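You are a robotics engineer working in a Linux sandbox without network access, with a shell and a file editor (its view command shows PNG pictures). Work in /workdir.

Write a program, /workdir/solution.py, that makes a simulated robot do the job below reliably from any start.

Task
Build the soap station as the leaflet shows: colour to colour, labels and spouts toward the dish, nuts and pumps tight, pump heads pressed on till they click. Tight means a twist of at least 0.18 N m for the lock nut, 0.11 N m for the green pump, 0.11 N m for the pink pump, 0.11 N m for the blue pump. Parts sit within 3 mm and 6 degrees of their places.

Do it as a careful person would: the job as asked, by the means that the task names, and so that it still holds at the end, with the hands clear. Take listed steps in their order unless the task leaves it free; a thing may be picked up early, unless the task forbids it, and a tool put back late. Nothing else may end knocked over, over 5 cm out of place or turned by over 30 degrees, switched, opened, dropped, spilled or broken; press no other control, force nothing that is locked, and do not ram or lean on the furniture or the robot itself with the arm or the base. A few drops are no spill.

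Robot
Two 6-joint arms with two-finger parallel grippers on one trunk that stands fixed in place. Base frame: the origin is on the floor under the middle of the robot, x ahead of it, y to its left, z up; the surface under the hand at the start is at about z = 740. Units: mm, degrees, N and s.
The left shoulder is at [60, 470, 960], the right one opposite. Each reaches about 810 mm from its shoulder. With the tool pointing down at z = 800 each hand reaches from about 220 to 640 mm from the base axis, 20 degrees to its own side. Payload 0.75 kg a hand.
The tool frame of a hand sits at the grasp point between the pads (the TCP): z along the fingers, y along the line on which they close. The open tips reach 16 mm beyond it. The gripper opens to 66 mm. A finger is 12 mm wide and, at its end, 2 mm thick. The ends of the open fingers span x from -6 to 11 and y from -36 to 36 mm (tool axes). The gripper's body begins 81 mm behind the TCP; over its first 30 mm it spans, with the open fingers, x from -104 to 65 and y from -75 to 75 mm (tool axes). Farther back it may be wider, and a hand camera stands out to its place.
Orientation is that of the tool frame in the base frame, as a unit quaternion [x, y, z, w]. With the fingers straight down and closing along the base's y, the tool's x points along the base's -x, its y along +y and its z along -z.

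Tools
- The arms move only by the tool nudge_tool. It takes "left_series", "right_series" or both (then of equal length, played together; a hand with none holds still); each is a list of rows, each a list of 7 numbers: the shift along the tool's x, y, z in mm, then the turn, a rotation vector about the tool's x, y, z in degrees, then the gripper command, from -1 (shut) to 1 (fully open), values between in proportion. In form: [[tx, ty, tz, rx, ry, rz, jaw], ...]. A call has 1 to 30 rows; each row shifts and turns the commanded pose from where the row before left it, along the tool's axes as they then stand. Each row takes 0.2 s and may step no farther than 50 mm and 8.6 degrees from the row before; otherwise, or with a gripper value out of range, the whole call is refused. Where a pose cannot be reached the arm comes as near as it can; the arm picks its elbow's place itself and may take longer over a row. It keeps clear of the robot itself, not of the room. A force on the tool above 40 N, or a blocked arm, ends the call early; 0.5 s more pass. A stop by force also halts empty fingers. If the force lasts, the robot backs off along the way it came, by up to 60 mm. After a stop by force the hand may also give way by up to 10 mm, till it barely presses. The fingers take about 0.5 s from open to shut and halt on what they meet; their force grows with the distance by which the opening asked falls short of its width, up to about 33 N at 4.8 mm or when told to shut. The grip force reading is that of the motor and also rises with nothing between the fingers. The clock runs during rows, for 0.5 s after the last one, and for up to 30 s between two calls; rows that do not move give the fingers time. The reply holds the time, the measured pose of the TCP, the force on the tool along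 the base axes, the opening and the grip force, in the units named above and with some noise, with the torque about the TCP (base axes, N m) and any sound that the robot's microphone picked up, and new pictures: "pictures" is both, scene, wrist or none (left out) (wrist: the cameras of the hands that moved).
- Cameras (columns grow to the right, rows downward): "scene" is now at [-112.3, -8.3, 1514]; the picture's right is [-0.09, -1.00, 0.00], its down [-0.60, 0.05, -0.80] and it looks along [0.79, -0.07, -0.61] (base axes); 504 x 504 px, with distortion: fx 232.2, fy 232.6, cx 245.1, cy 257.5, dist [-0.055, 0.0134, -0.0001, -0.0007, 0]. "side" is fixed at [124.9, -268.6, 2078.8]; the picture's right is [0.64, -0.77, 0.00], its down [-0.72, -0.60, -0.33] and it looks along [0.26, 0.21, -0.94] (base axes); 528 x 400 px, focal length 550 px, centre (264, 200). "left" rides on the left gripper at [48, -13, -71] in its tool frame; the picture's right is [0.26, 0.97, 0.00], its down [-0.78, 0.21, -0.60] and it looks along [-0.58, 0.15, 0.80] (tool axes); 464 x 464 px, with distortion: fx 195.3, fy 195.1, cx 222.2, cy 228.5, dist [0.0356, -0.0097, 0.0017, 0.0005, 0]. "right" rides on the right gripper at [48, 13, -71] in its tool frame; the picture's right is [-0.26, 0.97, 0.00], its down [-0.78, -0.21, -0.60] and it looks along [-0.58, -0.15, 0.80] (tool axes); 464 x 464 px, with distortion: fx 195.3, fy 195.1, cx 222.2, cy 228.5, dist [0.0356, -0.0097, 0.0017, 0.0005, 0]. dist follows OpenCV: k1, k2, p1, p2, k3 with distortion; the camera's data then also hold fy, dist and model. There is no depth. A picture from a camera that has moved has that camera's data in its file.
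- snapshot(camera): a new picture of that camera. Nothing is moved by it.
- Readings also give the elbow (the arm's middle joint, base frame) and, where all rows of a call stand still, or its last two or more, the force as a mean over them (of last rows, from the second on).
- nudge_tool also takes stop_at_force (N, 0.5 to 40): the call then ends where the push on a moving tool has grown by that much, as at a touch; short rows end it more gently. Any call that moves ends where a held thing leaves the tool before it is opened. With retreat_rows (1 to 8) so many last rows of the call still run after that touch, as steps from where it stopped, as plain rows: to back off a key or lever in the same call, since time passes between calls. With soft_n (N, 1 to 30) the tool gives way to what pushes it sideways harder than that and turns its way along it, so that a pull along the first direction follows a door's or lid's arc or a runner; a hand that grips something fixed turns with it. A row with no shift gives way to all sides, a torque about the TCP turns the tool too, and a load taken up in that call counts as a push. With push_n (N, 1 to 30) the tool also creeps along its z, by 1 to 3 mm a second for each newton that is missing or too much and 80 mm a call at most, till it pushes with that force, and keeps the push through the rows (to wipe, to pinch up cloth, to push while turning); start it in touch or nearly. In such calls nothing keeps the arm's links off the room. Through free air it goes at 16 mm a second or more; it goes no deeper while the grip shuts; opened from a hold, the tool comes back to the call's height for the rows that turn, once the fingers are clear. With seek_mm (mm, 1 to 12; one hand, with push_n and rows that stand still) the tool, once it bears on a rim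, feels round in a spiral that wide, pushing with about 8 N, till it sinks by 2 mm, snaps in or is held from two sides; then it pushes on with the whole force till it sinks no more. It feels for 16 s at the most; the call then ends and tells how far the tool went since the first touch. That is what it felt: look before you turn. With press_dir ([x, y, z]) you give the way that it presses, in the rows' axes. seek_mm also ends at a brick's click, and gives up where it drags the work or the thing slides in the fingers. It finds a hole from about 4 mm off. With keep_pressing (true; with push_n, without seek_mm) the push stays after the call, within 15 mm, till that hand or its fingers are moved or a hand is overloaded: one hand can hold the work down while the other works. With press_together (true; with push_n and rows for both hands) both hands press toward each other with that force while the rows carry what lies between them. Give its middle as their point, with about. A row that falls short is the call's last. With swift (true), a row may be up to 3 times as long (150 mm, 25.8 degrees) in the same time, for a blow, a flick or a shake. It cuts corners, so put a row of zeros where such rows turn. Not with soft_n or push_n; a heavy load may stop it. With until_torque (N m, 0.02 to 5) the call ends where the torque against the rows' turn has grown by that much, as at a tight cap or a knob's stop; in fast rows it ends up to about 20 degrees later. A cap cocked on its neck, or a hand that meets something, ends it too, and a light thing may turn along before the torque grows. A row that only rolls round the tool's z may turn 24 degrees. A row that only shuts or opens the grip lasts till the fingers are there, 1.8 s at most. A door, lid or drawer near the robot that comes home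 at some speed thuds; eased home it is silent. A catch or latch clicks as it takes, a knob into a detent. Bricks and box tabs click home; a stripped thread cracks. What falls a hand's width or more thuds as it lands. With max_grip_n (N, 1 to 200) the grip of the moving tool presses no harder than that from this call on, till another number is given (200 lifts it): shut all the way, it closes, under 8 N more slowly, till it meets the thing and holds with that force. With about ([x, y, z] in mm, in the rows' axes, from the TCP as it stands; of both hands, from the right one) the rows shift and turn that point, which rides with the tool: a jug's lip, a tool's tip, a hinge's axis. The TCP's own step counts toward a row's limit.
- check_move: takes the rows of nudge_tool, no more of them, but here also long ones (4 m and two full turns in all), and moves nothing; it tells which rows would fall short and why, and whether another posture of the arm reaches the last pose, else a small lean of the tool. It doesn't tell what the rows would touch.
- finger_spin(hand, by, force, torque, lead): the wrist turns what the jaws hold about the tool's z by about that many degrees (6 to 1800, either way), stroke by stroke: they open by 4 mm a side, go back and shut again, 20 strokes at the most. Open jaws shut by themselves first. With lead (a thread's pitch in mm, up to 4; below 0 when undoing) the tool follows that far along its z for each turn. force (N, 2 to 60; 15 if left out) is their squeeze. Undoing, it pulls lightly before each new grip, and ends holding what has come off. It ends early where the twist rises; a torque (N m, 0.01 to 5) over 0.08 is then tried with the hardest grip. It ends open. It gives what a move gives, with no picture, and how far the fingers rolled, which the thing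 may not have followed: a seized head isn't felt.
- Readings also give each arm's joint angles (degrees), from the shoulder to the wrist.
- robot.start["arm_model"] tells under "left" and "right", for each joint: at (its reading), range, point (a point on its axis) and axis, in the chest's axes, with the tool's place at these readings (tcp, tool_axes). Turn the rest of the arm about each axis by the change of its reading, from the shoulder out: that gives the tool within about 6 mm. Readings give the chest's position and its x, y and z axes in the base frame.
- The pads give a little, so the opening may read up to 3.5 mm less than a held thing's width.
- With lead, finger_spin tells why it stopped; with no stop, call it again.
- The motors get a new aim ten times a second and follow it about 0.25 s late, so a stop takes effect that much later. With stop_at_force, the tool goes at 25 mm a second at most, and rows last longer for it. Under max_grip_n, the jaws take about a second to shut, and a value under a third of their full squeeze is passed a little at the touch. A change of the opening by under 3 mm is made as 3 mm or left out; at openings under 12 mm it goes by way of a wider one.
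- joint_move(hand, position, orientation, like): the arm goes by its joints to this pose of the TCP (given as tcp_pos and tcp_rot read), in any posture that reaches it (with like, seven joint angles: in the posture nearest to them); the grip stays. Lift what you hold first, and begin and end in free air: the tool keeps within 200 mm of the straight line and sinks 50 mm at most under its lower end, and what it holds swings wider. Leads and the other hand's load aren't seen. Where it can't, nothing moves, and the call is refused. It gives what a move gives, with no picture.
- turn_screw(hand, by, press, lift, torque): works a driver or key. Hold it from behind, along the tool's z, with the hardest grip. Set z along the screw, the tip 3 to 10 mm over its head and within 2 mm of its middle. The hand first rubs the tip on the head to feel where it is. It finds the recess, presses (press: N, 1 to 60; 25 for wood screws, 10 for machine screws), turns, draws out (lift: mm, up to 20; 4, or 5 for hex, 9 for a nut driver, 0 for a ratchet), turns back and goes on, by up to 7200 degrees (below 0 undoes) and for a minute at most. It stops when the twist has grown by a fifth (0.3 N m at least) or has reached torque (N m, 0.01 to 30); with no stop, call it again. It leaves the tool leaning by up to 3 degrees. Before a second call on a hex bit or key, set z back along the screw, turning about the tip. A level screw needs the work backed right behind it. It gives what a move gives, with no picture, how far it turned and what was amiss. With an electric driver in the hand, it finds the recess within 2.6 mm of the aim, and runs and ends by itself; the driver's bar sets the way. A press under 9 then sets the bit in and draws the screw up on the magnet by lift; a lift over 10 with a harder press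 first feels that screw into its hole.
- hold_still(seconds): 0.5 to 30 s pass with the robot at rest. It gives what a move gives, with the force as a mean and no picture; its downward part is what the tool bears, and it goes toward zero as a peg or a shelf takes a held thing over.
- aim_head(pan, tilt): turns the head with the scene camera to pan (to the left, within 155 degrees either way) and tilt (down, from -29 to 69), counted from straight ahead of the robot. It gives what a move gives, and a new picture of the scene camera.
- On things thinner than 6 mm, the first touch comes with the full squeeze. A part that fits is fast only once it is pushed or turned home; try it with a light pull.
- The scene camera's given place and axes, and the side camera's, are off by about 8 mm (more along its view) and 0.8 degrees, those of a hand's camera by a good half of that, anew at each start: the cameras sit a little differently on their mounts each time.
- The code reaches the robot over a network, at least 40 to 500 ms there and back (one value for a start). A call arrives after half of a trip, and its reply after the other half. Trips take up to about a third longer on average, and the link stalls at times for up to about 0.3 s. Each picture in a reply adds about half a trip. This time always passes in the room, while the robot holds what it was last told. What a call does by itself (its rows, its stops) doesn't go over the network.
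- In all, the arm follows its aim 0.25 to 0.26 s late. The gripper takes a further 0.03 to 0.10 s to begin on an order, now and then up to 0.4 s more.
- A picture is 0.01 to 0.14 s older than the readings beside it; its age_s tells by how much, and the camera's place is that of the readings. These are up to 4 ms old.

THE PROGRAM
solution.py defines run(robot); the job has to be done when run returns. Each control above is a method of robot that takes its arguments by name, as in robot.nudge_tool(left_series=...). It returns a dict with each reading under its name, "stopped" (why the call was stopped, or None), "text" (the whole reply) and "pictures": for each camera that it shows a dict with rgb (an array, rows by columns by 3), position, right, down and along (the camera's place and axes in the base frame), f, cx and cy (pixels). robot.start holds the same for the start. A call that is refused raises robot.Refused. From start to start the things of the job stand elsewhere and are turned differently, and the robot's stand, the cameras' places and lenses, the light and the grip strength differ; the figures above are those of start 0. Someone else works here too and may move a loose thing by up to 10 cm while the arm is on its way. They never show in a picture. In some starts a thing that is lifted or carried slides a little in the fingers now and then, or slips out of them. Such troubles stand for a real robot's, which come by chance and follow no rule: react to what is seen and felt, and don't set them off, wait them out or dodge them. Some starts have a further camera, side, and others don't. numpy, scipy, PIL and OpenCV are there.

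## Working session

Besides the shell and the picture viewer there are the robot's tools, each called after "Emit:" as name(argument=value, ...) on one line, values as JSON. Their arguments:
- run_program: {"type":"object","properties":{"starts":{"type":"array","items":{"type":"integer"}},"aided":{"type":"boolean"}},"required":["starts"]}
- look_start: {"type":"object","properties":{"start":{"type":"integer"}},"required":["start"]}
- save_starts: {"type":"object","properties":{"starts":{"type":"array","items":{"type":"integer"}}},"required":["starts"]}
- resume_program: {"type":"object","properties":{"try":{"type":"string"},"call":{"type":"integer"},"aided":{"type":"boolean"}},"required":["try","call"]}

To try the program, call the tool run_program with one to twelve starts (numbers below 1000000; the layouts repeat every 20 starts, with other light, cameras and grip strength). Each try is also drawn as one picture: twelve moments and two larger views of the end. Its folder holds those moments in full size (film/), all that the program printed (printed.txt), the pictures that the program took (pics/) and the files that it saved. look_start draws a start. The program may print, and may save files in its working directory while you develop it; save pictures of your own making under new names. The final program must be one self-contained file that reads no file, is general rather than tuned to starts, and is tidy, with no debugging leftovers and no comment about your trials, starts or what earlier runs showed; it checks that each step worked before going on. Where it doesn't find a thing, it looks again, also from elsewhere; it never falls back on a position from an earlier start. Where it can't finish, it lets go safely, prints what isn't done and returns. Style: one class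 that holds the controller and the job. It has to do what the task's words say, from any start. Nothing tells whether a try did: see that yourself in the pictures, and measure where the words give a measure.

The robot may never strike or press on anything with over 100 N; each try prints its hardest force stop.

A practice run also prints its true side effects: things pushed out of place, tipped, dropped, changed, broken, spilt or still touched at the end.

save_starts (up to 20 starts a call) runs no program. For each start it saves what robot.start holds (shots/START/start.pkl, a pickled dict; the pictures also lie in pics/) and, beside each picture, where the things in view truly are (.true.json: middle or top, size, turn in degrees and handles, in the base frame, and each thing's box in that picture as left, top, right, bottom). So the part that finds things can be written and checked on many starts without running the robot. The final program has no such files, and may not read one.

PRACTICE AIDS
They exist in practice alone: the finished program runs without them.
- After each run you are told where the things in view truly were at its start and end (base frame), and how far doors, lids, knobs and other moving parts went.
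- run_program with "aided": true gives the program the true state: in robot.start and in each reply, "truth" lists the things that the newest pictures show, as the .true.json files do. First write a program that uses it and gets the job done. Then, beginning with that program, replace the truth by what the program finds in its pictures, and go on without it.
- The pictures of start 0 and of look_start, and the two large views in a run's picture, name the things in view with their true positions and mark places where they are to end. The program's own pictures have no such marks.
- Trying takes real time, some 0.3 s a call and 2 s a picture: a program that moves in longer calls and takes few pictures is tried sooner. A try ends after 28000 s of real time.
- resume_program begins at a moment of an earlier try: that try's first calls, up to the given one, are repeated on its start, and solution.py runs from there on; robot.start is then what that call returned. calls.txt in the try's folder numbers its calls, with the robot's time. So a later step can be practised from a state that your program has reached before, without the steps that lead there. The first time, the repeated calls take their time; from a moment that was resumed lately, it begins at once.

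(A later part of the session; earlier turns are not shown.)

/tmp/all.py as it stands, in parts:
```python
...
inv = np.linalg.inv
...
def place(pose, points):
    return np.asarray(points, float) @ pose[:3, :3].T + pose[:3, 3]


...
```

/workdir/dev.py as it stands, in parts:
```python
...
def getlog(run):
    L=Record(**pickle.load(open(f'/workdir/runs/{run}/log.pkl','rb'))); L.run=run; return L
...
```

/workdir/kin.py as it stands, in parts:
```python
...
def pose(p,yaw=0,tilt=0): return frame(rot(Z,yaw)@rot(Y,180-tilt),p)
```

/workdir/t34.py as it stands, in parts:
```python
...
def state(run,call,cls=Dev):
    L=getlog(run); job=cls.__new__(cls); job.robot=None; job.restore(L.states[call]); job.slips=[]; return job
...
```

```bash
cd /workdir && cat > t50.py <<'E'
from t34 import *
import glob
for d in sorted(glob.glob('runs/042*')+glob.glob('runs/040*')):
    run=d[5:]; L=getlog(run); out=[]
    if len(L.states)<3: continue
    s0=state(run,min(L.states))
    for l in open(d+'/trace.txt'):
        w=l.split()
        if len(w)>4 and w[2]=='gripped' and w[4]=='pump':
            n=w[3]+' pump'; W=[f for f in L.fits if f['call']<=int(w[0])][-1]['world']
            if W[n][2,3]>800:
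                y={'green':0,'pink':-74,'blue':74}[w[3]]; T=s0.things['bottle tray'].pose
                out.append('%s/%s'%((place(inv(T),W[n][:3,3])[:2]-(-36,y)).round().astype(int),(place(inv(T),s0.things[n].pose[:3,3])[:2]-(-36,y)).round().astype(int)))
    print(run[-3:],' '.join(out))
E
python t50.py; sed -n '/^def tray_model/,/^def leaflet/p' src/c_things.py
```

```text
243 [-2  0]/[-2 -1] [-2 -1]/[-2 -1] [-1 -1]/[-1 -1]
245 [-1 -2]/[ 0 -2] [ 0 -2]/[-1 -2] [-2 -1]/[ 0 -2]
247 [ 0 -3]/[ 0 -2] [-1 -3]/[-1 -2] [-1 -2]/[-1 -2]
249 [-1  2]/[-1 -1] [0 2]/[-2 -1] [-2  2]/[-2 -1]
250 
252 [ 0 -2]/[ 0 -1] [-1 -2]/[ 0 -2] [-1 -1]/[ 0 -2]
253 [0 2]/[0 3] [0 3]/[0 3] [-1  3]/[0 3]
255 [0 1]/[-1  0] [1 0]/[-1  0] [ 1 -1]/[0 0]
257 [-1  2]/[-1  2] [-1  2]/[-1  2] [-1  2]/[-1  2]
260 [0 2]/[0 3] [-1  3]/[0 3] [-1  3]/[0 3]
261 [0 2]/[0 2] [0 2]/[0 2]
262 [ 0 -1]/[ 0 -2] [ 0 -1]/[ 0 -2]
264 [1 2]/[1 2] [1 4]/[0 2] [1 5]/[1 2]
266 [ 2 -1]/[ 1 -3] [ 3 -2]/[ 1 -2]
268 [-1 -3]/[ 0 -2] [-1 -2]/[-1 -3] [-1 -3]/[ 0 -2]
269 [-2 -3]/[ 0 -2] [-1 -2]/[-1 -3] [-1 -2]/[ 0 -3]
270 [0 4]/[0 3] [1 3]/[0 3] [0 4]/[0 3]
271 [ 1 -2]/[ 0 -2] [ 1 -2]/[ 0 -2]
276 [0 3]/[0 2] [1 3]/[0 2]
278 [-1 -1]/[-1 -1] [-1  0]/[-1 -1] [-1  1]/[-1 -1]
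279 [-1 -2]/[ 0 -1] [ 0 -2]/[0 0]
def tray_model(rack):
    edges = [rectangle((-134.2, 134.2), (-114, 114), 14.3, 1, EITHER, radius=2, corner=12, step=5)]
    solids = [box((s * 129, s * 134), (-114, 114), (0, 14.5)) for s in (-1, 1)]
    solids += [box((-134, 134), (s * 109, s * 114), (0, 14.5)) for s in (-1, 1)]
    if rack:
        across, along = (-54.4, -18.4), (-97, 97)
        edges += [rectangle(across, along, 78, 1, EITHER, EITHER), rectangle(across, along, 64, -1, EITHER, corner=10)]
        solids += [box(across, along, (64, 78))] + [box(across, (s * 89, s * 97), (4, 64)) for s in (-1, 1)]
    return shape(edges, solids, period=360 if rack else 180)


def leaflet_model():
```

```bash
cd /workdir && ls && diff -r src src_042; wc -l src/*; cat build.py
```

```text
a1.py
a2.py
a3.py
a4.py
a5.py
build.py
cal.pkl
dev.py
dev_tail.py
e1.py
ed.py
fake.py
fits.pkl
full.py
jf.py
jt.py
kin.py
m1.py
pics
q1.py
q10.py
q11.py
q12.py
q13.py
q14.py
q15.py
q2.py
q3.py
q4.py
q5.py
q6.py
q7.py
q8.py
q9.py
runs
shots
solution.py
src
src_025
src_026
src_027
src_028
src_033
src_037
src_042
start0
sv.py
t1.py
t10.py
t11.py
t12.py
t13.py
t14.py
t15.py
t16.py
t17.py
t18.py
t19.py
t2.py
t20.py
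t21.py
t22.py
t23.py
t24.py
t25.py
t26.py
t27.py
t28.py
t29.py
t3.py
t30.py
t31.py
t32.py
t33.py
t34.py
t35.py
t36.py
t37.py
t38.py
t39.py
t4.py
t40.py
t41.py
t42.py
t43.py
t44.py
t45.py
t46.py
t47.py
t48.py
t49.py
t5.py
t50.py
t6.py
t7.py
t8.py
t9.py
tools.py
tr.py
tr.sh
v
x1.py
x10.py
x11.py
x12.py
x13.py
x2.py
x3.py
x4.py
x5.py
x6.py
x7.py
x8.py
x9.py
diff -r src/g_survey.py src_042/g_survey.py
49,55d48
<     def check_trays(self, views):
<         """Measures anew each tray that shows well in these pictures, once the work has begun."""
<         for tray in self.trays if views and self.panels else ():
<             fit = self.locate(tray.name, self.posed(views), tray.pose[:3, 3], 30, 3)
<             if fit.share > 0.65 and fit.count > 200:
<                 self.move_tray(tray, fit.pose)
< 
99c92,95
<             self.check_trays(views)
---
>             for tray in self.trays if views and self.panels else ():
>                 fit = self.locate(tray.name, views, tray.pose[:3, 3], 30, 3)
>                 if fit.share > 0.65 and fit.count > 200:
>                     self.move_tray(tray, fit.pose)
134d129
<                 self.check_trays(views)
diff -r src/h_job.py src_042/h_job.py
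264d263
<         self.check_trays(views)
   122 src/a_geom.py
   291 src/b_vision.py
    84 src/b_xsearch.py
   133 src/c_things.py
   164 src/d_arm.py
   343 src/e_core.py
   207 src/f_handle.py
   167 src/g_fasten.py
   159 src/g_stand.py
   218 src/g_survey.py
   321 src/h_job.py
     2 src/z_run.py
  2211 total
"""build.py final | build.py EXP.py [RUN CALL]"""
import sys,glob,pickle,zlib,base64
src='\n\n'.join(open(f).read() if not open(f).read().startswith('    ') else '\0'+open(f).read() for f in sorted(glob.glob('/workdir/src/[a-z]_*.py'))).replace('\n\n\0','\n')
if sys.argv[1]!='final':
    state=''
    if len(sys.argv)>2:
        state=base64.b64encode(zlib.compress(pickle.load(open(f'runs/{sys.argv[2]}/log.pkl','rb'))['states'][int(sys.argv[3])])).decode()
    src+=open('/workdir/dev_tail.py').read()+'\n\nSTATE = %r\nBASE = %d\n\n'%(state,int(sys.argv[3]) if state else 0)+open(sys.argv[1]).read()
if sys.argv[1]=='final':
    import re
    src=''.join(l for l in src.splitlines(True) if not re.match(r'\s*(note\(|self\.checkpoint\()',l))
compile(src,'solution.py','exec'); open('/workdir/solution.py','w').write(src); print(len(src.split('\n')),'lines')
```

```bash
cd /workdir && cat src/a_geom.py src/b_vision.py
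```

```text
import functools
import itertools
from types import SimpleNamespace as Record

import cv2
import numpy as np
from scipy.spatial import ConvexHull
from scipy.spatial.transform import Rotation

# ---------------------------------------------------------------- geometry (mm, degrees)

X, Y, Z = np.eye(3)
ORIGIN = np.zeros(3)
RAD = np.pi / 180
inv = np.linalg.inv
norm = np.linalg.norm


def unit(v):
    v = np.asarray(v, float)
    return v / (norm(v, axis=-1, keepdims=True) + 1e-12)


def wrap(angle, period=360):
    return (angle + period / 2) % period - period / 2


def frame(rotation=np.eye(3), position=(0, 0, 0)):
    pose = np.eye(4)
    pose[:3, :3], pose[:3, 3] = rotation, position
    return pose


def shift(x=0, y=0, z=0):
    return frame(position=(x, y, z))


def turn(axis, angle=1):
    return frame(cv2.Rodrigues(np.asarray(axis, float) * (angle * RAD))[0])


def twist(v):
    """The small motion [shift, rotation vector] as a pose."""
    return shift(*v[:3]) @ turn(v[3:])


def untwist(pose):
    return np.r_[pose[:3, 3], Rotation.from_matrix(pose[:3, :3]).as_rotvec(degrees=True)]


def upright(x, y, z, yaw=0):
    return shift(x, y, z) @ turn(Z, yaw)


def yaw_of(pose):
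    return np.arctan2(pose[1, 0] - pose[0, 1], pose[0, 0] + pose[1, 1]) / RAD


def bearing(v):
    return np.arctan2(v[1], v[0]) / RAD


def heading(angle):
    return np.array([np.cos(angle * RAD), np.sin(angle * RAD), 0])


def angle_between(a, b):
    return np.arccos(np.clip(unit(a) @ unit(b), -1, 1)) / RAD


def place(pose, points):
    return np.asarray(points, float) @ pose[:3, :3].T + pose[:3, 3]


def adjoint(pose):
    """Carries a small motion from a frame's own axes to those that the frame is given in."""
    a = np.zeros((6, 6))
    a[:3, :3] = a[3:, 3:] = pose[:3, :3]
    a[:3, 3:] = np.cross(pose[:3, 3], pose[:3, :3].T).T * RAD
    return a


def spread(sigmas, pose=np.eye(4)):
    """Covariance of small motions with these deviations along and about the axes of pose."""
    a = adjoint(pose) * np.asarray(sigmas, float)
    return a @ a.T


# ---------------------------------------------------------------- the arms' kinematics

UPPER_ARM, FOREARM, HAND = 305.9, 300.0, 199.75
AXES = (2, 1, 1, 2, 1, 2)


def links(shoulder, q):
    """The frames after each of the six joints, and that of the tool."""
    steps = (turn(Z, q[0]), turn(Y, q[1]), shift(z=UPPER_ARM) @ turn(Y, q[2]),
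             shift(z=FOREARM) @ turn(Z, q[3]), turn(Y, q[4]), turn(Z, q[5]), shift(z=HAND))
    return list(itertools.accumulate(steps, np.matmul, initial=shift(*shoulder)))[1:]


def forward(shoulder, q):
    return links(shoulder, q)[-1]


def jacobian(shoulder, q):
    """The small motions of the tool, in the base frame, that a degree of each joint makes."""
    return np.array([adjoint(link)[:, 3 + axis] for link, axis in zip(links(shoulder, q), AXES)]).T


def inverse(shoulder, tool):
    """Joint angles for one tool pose or an array of them; out of reach, the elbow comes out straight."""
    x, y, z = np.moveaxis(tool[..., :3, 3] - tool[..., :3, 2] * HAND - shoulder, -1, 0)
    bend = np.arccos(np.clip((x * x + y * y + z * z - UPPER_ARM ** 2 - FOREARM ** 2) / (2 * UPPER_ARM * FOREARM), -1, 1))
    lean = np.arctan2(np.hypot(x, y), z) - np.arctan2(FOREARM * np.sin(bend), UPPER_ARM + FOREARM * np.cos(bend))
    yaw = np.arctan2(y, x)
    (cy, sy), (cp, sp) = ((np.cos(a)[..., None], np.sin(a)[..., None]) for a in (yaw, lean + bend))
    u, v, w = np.moveaxis(tool[..., :3, :3], -2, 0)
    u, v = cy * u + sy * v, cy * v - sy * u
    u, w = cp * u - sp * w, cp * w + sp * u
    return np.stack([yaw, lean, bend, np.arctan2(v[..., 2], u[..., 2]),
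                     np.arccos(np.clip(w[..., 2], -1, 1)), np.arctan2(w[..., 1], -w[..., 0])], -1) / RAD

# ---------------------------------------------------------------- outlines of things
# An outline is a table of samples along a thing's edges. Each has a point, the edge's direction,
# the normals of the two faces that meet there, the radius of the rounding between them, and the
# colour contrast that is expected across it: against the background, and between the two faces.

PLANES = 14
NONE = (0, 0, 0, 0)
BRIGHT = (1 / 75, 1 / 75, 1 / 75, 0)
FAINT = (1 / 40, 1 / 40, 1 / 40, 0)
DARK = (-1 / 50, -1 / 50, -1 / 50, 0)
EITHER = (1 / 50, 1 / 50, 1 / 50, 1)
WOOD = (1 / 25, 0, -1 / 25, 0)
HUE = {'green': (-1 / 22, 1 / 15, -1 / 47, 0), 'pink': (1 / 22, -1 / 22, 0, 0), 'blue': (-1 / 22, 0, 1 / 22, 0)}


def edge(a, b, face, other, outer, crease=NONE, radius=0.0, step=3.0):
    a, b = np.array(a, float), np.array(b, float)
    count = max(1, round(norm(b - a) / step))
    points = a + np.outer((np.arange(count) + 0.5) / count, b - a)
    return np.c_[points, np.tile(np.r_[unit(b - a), face, other, radius, outer, crease], (count, 1))]


def ring(centre, radius, face, outer, crease=NONE, hole=False, rounding=0.0, step=2.5):
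    """The rim of a disc or of a hole in a face that looks up (face 1) or down (face -1)."""
    count = max(12, round(2 * np.pi * radius / step))
    rows = []
    for angle in np.arange(count) * 360 / count:
        out = heading(angle)
        wall = -out if hole else out
        rows.append(np.r_[centre + out * radius - rounding * (wall + face * Z), np.cross(Z, out),
                          face * Z, wall, rounding, outer, crease])
    return np.array(rows)


def rectangle(x, y, z, face, outer, crease=NONE, hole=False, radius=0.0, corner=1.5, step=3.0):
    """The rim of a rectangular face or of a hole in a face; x and y are its extents."""
    s, rows = -1 if hole else 1, []
    for side, i in ((-1, 0), (1, 1)):
        level, across, along = z - face * radius, y[i] - side * s * radius, x[i] - side * s * radius
        rows.append(edge((x[0] + corner, across, level), (x[1] - corner, across, level),
                         face * Z, side * s * Y, outer, crease, radius, step))
        rows.append(edge((along, y[0] + corner, level), (along, y[1] - corner, level),
                         face * Z, side * s * X, outer, crease, radius, step))
    return np.vstack(rows)


def corners(x, y, z, outer, radius=0.0, step=3.0):
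    """The four upright edges of a box."""
    return np.vstack([edge((x[i] - a * radius, y[j] - b * radius, z[0]), (x[i] - a * radius, y[j] - b * radius, z[1]),
                           a * X, b * Y, outer, NONE, radius, step)
                      for (i, a), (j, b) in itertools.product(((0, -1), (1, 1)), repeat=2)])


def barrel(x, y, z, radius, outer, step=2.5):
    """The sides of an upright cylinder."""
    return corners((x - radius, x + radius), (y - radius, y + radius), z, outer, radius, step)


def solid(points):
    """The convex body round these points: its corners, its bounding planes and samples of its skin."""
    hull = ConvexHull(np.array(points, float))
    planes = np.unique(hull.equations.round(3), axis=0)
    skin = []
    for triangle in hull.points[hull.simplices]:
        count = int(np.ptp(triangle, axis=0).max() / 4) + 1
        a, b = np.nonzero(np.tri(count + 1)[::-1])
        skin.append(np.c_[a, b, count - a - b] @ triangle / count)
    skin = np.vstack(skin)
    return Record(corners=hull.points[hull.vertices], planes=np.resize(planes, (PLANES, 4)),
                  skin=skin[np.unique((skin / 3.5).round(), axis=0, return_index=True)[1]])


def box(x, y, z):
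    return solid(list(itertools.product(x, y, z)))


def cylinder(x, y, z, radius):
    return solid([heading(angle) * radius + (x, y, level) for angle in range(0, 360, 30) for level in z])


def shape(edges, solids, **traits):
    corners, skin = (np.vstack([getattr(body, part) for body in solids]) for part in ('corners', 'skin'))
    centre = (corners.min(0) + corners.max(0)) / 2
    return Record(edges=np.vstack(edges), planes=np.array([body.planes for body in solids]), corners=corners,
                  skin=skin, centre=centre, size=norm(corners - centre, axis=1).max(), **traits)


def distances(planes, points):
    """How far each point lies outside the nearest of these solids, at least; below zero inside."""
    return (planes[..., :3] @ points.T + planes[..., 3:]).max(1).min(0)


def hidden(planes, points, eye, grow=-1.2):
    """Which of the points lie behind one of these solids, seen from the eye."""
    start = planes[..., :3] @ points.T + planes[..., 3:] - grow
    fall = start - (planes[..., :3] @ eye + planes[..., 3] - grow)[..., None] + 1e-9
    enter, leave = np.where(fall > 0, start / fall, 0).max(1), np.where(fall < 0, start / fall, 1).min(1)
    return (np.minimum(leave, 1) > np.maximum(enter, 0)).any(0)


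def visible_edges(model, eye):
    """Point, direction, inward direction and contrast of the samples that show from the eye."""
    e = model.edges
    centre, along, face, other, radius = e[:, :3], e[:, 3:6], e[:, 6:9], e[:, 9:12], e[:, 12:13]
    sight = unit(eye - centre)
    first, second = (face * sight).sum(1) > 0, (other * sight).sum(1) > 0
    outer = first != second
    out = unit(np.cross(along, sight))
    out *= np.sign((out * (face + other)).sum(1, keepdims=True))
    points = centre + radius * np.where(outer[:, None], out, unit(face + other))
    inward = np.where(outer[:, None], -out, -other)
    cue = np.where(outer[:, None], e[:, 13:17], e[:, 17:21])
    keep = (first | second) & cue.any(1)
    keep[keep] = ~hidden(model.planes, points[keep], eye)
    return points[keep], along[keep], inward[keep], cue[keep]


# ---------------------------------------------------------------- pictures

GAMMA = 2.2


def make_view(picture):
    fy = picture.get('fy', picture['f'])
    axes = Rotation.from_matrix(np.array([picture['right'], picture['down'], picture['along']]).T).as_matrix()
    rgb = np.asarray(picture['rgb'], np.float32)
    return Record(rgb=rgb, light=cv2.GaussianBlur((rgb / 255) ** GAMMA, (0, 0), 0.6), blurred={},
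                  pose=frame(axes, picture['position']), covered=np.zeros(rgb.shape[:2], np.float32),
                  matrix=np.array([[picture['f'], 0, picture['cx']], [0, fy, picture['cy']], [0, 0, 1]]),
                  dist=np.asarray(picture.get('dist', np.zeros(5)), float), things=[])


def pixels(view, points):
    """Where points, given in the camera's frame, show in the picture."""
    depth = np.maximum(points[..., 2], 1e-3)
    x, y = np.clip(points[..., 0] / depth, -1.6, 1.6), np.clip(points[..., 1] / depth, -1.6, 1.6)
    k1, k2, p1, p2, k3 = view.dist
    r2 = x * x + y * y
    gain = 1 + r2 * (k1 + r2 * (k2 + r2 * k3))
    u = x * gain + 2 * p1 * x * y + p2 * (r2 + 2 * x * x)
    v = y * gain + p1 * (r2 + 2 * y * y) + 2 * p2 * x * y
    return np.stack([u, v], -1) * view.matrix.diagonal()[:2] + view.matrix[:2, 2]


def rays(view, uv):
    flat = cv2.undistortPoints(np.asarray(uv, float).reshape(-1, 1, 2), view.matrix, view.dist).reshape(-1, 2)
    return np.c_[flat, np.ones(len(flat))]


def on_level(view, uv, z):
    """The points at height z that show at these pixels."""
    ray = rays(view, uv) @ view.pose[:3, :3].T
    return view.pose[:3, 3] + ray * (z - view.pose[2, 3]) / np.minimum(ray[:, 2:], -1e-3)


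def lookup(image, uv, outside=None):
    grid = np.asarray(uv, np.float32).reshape(len(uv), -1, 2)
    border = (dict(borderMode=cv2.BORDER_REPLICATE) if outside is None
              else dict(borderMode=cv2.BORDER_CONSTANT, borderValue=(outside,) * 4))
    return cv2.remap(image, grid, None, cv2.INTER_LINEAR, **border).reshape(uv.shape[:-1] + image.shape[2:])


def blurred(view, sigma):
    if sigma not in view.blurred:
        view.blurred[sigma] = cv2.GaussianBlur(view.rgb, (0, 0), sigma)
    return view.blurred[sigma]


def in_sight(view, points, behind=()):
    """Which points (camera frame) are in the picture and clear of the fingers and of other things."""
    uv = pixels(view, points)
    clear = (points[:, 2] > 10) & (lookup(view.covered, uv, 1) < 0.5)
    clear &= (uv > 3).all(1) & (uv < np.array(view.rgb.shape[1::-1]) - 4).all(1)
    for model, pose in behind:
        centre, back = place(pose, model.centre), inv(pose)
        near = clear & (norm(np.cross(unit(points), centre), axis=1) < model.size + 2)
        if near.any():
            clear[near] = ~hidden(model.planes, place(back, points[near] - 3 * unit(points[near])), back[:3, 3], 0.7)
    return clear


def project_edges(view, model, pose, behind):
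    """A model's visible samples in the picture: pixel, inward normal, contrast, and motion per unit twist."""
    points, along, inward, cue = visible_edges(model, inv(pose)[:3, 3])
    if len(points):
        keep = in_sight(view, place(pose, points), behind)
        points, along, inward, cue = points[keep], along[keep], inward[keep], cue[keep]
    if len(points) < 6:
        return None
    uv = pixels(view, place(pose, points))
    slope = np.stack([pixels(view, place(pose, points + 0.1 * axis)) - uv for axis in (X, Y, Z)], -1) / 0.1
    tangent = np.einsum('nij,nj->ni', slope, along)
    normal = unit(tangent[:, ::-1] * (1, -1))
    normal *= np.sign(np.einsum('ni,nij,nj->n', normal, slope, inward))[:, None]
    motion = np.concatenate([slope, np.cross(points[:, None], slope) * RAD], -1)
    return Record(uv=uv, normal=normal, cue=cue, motion=motion, points=points,
                  weight=np.minimum(norm(tangent, axis=1), 1.0))


def contrast(image, uv, normal, cue, gap):
    """The contrast across the edge at uv (samples by trials), in units of a plain edge."""
    step = normal[:, None] * gap
    value = np.einsum('nkc,nc->nk', lookup(image, uv + step) - lookup(image, uv - step), cue[:, :3])
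    return np.where(cue[:, 3:] > 0, np.abs(value), value)


def search_pose(view, model, pose, cov, behind=()):
    """Searches the poses that cov allows for the one whose outline best lies on the picture's edges."""
    rng = np.random.default_rng(0)
    start, root = pose, np.linalg.cholesky(cov + 1e-9 * np.eye(6))
    mean, factor = np.zeros(6), np.eye(6) * 1.2
    for _ in range(7):
        pose = start @ twist(root @ mean)
        seen = project_edges(view, model, pose, behind)
        if seen is None:
            break
        pick = slice(None, None, len(seen.uv) // 130 + 1)
        motion = seen.motion[pick] @ root
        reach = np.sqrt(((motion @ factor) ** 2).sum((1, 2)).mean())
        if reach < 0.8:
            break
        sigma = float(np.clip(round(reach / 5), 1, 4))
        trials = rng.standard_normal((900, 6)) @ factor.T
        trials[0] = 0
        uv = seen.uv[pick, None] + (motion @ trials.T).transpose(0, 2, 1)
        value = contrast(blurred(view, sigma), uv, seen.normal[pick], seen.cue[pick], 1.2 * sigma)
        value = value / (np.abs(value) + 1) * (1 - lookup(view.covered, uv, 1))
        score = np.average(value, 0, seen.weight[pick]) - 0.004 * ((mean + trials) ** 2).sum(1)
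        best = trials[np.argsort(-score)[:25]]
        centre = best[:3].mean(0)
        factor = np.linalg.cholesky(0.6 * (best - centre).T @ (best - centre) / len(best) + 0.05 * factor @ factor.T)
        mean = mean + centre
    return start @ twist(root @ mean)


def find_edges(view, seen, reach):
    """For each sample: how far inward the picture's edge lies (pixels), and how plain it is (0 to 1)."""
    offsets = np.arange(-reach - 1.5, reach + 1.75, 0.5)
    uv = seen.uv[:, None] + offsets[:, None] * seen.normal[:, None]
    side = seen.normal[:, None, ::-1] * (1, -1)
    light = sum(lookup(view.light, uv + k * side) for k in (-1, 0, 1)) / 3
    inner, outer = light[:, 4:], light[:, :-4]
    seeming, linear = (np.einsum('nkc,nc->nk', step, seen.cue[:, :3]) for step in (
        255 * (inner ** (1 / GAMMA) - outer ** (1 / GAMMA)), inner - outer))
    seeming, linear = (np.where(seen.cue[:, 3:] > 0, np.abs(a), a) for a in (seeming, linear))
    before, mid, after, seeming = linear[:, :-2], linear[:, 1:-1], linear[:, 2:], seeming[:, 1:-1]
    peak = (mid >= before) & (mid > after) & (seeming > 0.2) & (lookup(view.covered, uv[:, 3:-3], 1) < 0.5)
    plain = np.where(peak, seeming / (np.abs(seeming) + 1), 0)
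    k = np.argmax(plain * np.exp(-0.5 * (offsets[3:-3] / reach) ** 2), 1)
    before, mid, after, plain = (a[np.arange(len(k)), k] for a in (before, mid, after, plain))
    return offsets[k + 3] + np.clip(0.25 * (after - before) / np.maximum(2 * mid - before - after, 1e-9), -1, 1), plain


def fit_pose(view, model, pose, cov, behind=(), seed=None):
    """Fits a model to a picture, from a pose (camera frame) whose covariance is cov (model frame).

    The result tells the pose, its covariance, what the picture alone says of it (info), the share of
    the outline that was found, and how far the pose lies from the one expected (in deviations).
    """
    expected, pose, prior = pose, pose if seed is None else seed, inv(cov + 1e-8 * np.eye(6))
    for reach in (4, 3, 2.5, 2):
        seen = project_edges(view, model, pose, behind)
        if seen is None:
            return Record(pose=expected, cov=cov, info=np.zeros((6, 6)), pull=np.zeros(6), share=0.0, count=0, shown=0, off=0.0)
        offset, plain = find_edges(view, seen, reach)
        slope = np.einsum('ni,nij->nj', seen.normal, seen.motion)
        away, step = untwist(inv(expected) @ pose), np.zeros(6)
        for _ in range(4):
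            miss = offset - slope @ step
            weight = 2 * seen.weight * plain / (1 + (miss / (0.3 * reach)) ** 2) ** 2
            info = (slope.T * weight) @ slope
            step = np.linalg.solve(info + prior, slope.T @ (weight * offset) - prior @ away)
        pose = pose @ twist(step)
    away = untwist(inv(expected) @ pose)
    found = np.minimum(2.5 * plain, 1) * (np.abs(miss) < 1.0)
    return Record(pose=pose, cov=inv(info + prior), info=info, pull=slope.T @ (weight * miss),
                  share=np.average(found, 0, seen.weight), count=(found * seen.weight).sum(), shown=seen.weight.sum(),
                  off=np.sqrt(away @ prior @ away))



def merit(fit):
    return 25 * fit.share * min(fit.count / 40, 1) - fit.off ** 2 / 2


def best_fit(view, model, pose, cov, behind, starts):
    """The best of so many fits, each begun with a search: from the expected pose, then from others that cov allows."""
    steps = np.random.default_rng(0).standard_normal((starts - 1, 6)) @ np.linalg.cholesky(0.8 * cov + 1e-9 * np.eye(6)).T
    seeds = [search_pose(view, model, pose, cov, behind)] + [search_pose(view, model, pose @ twist(step), cov / 4, behind) for step in steps]
    return max((fit_pose(view, model, pose, cov, behind, seed) for seed in seeds), key=merit)
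```

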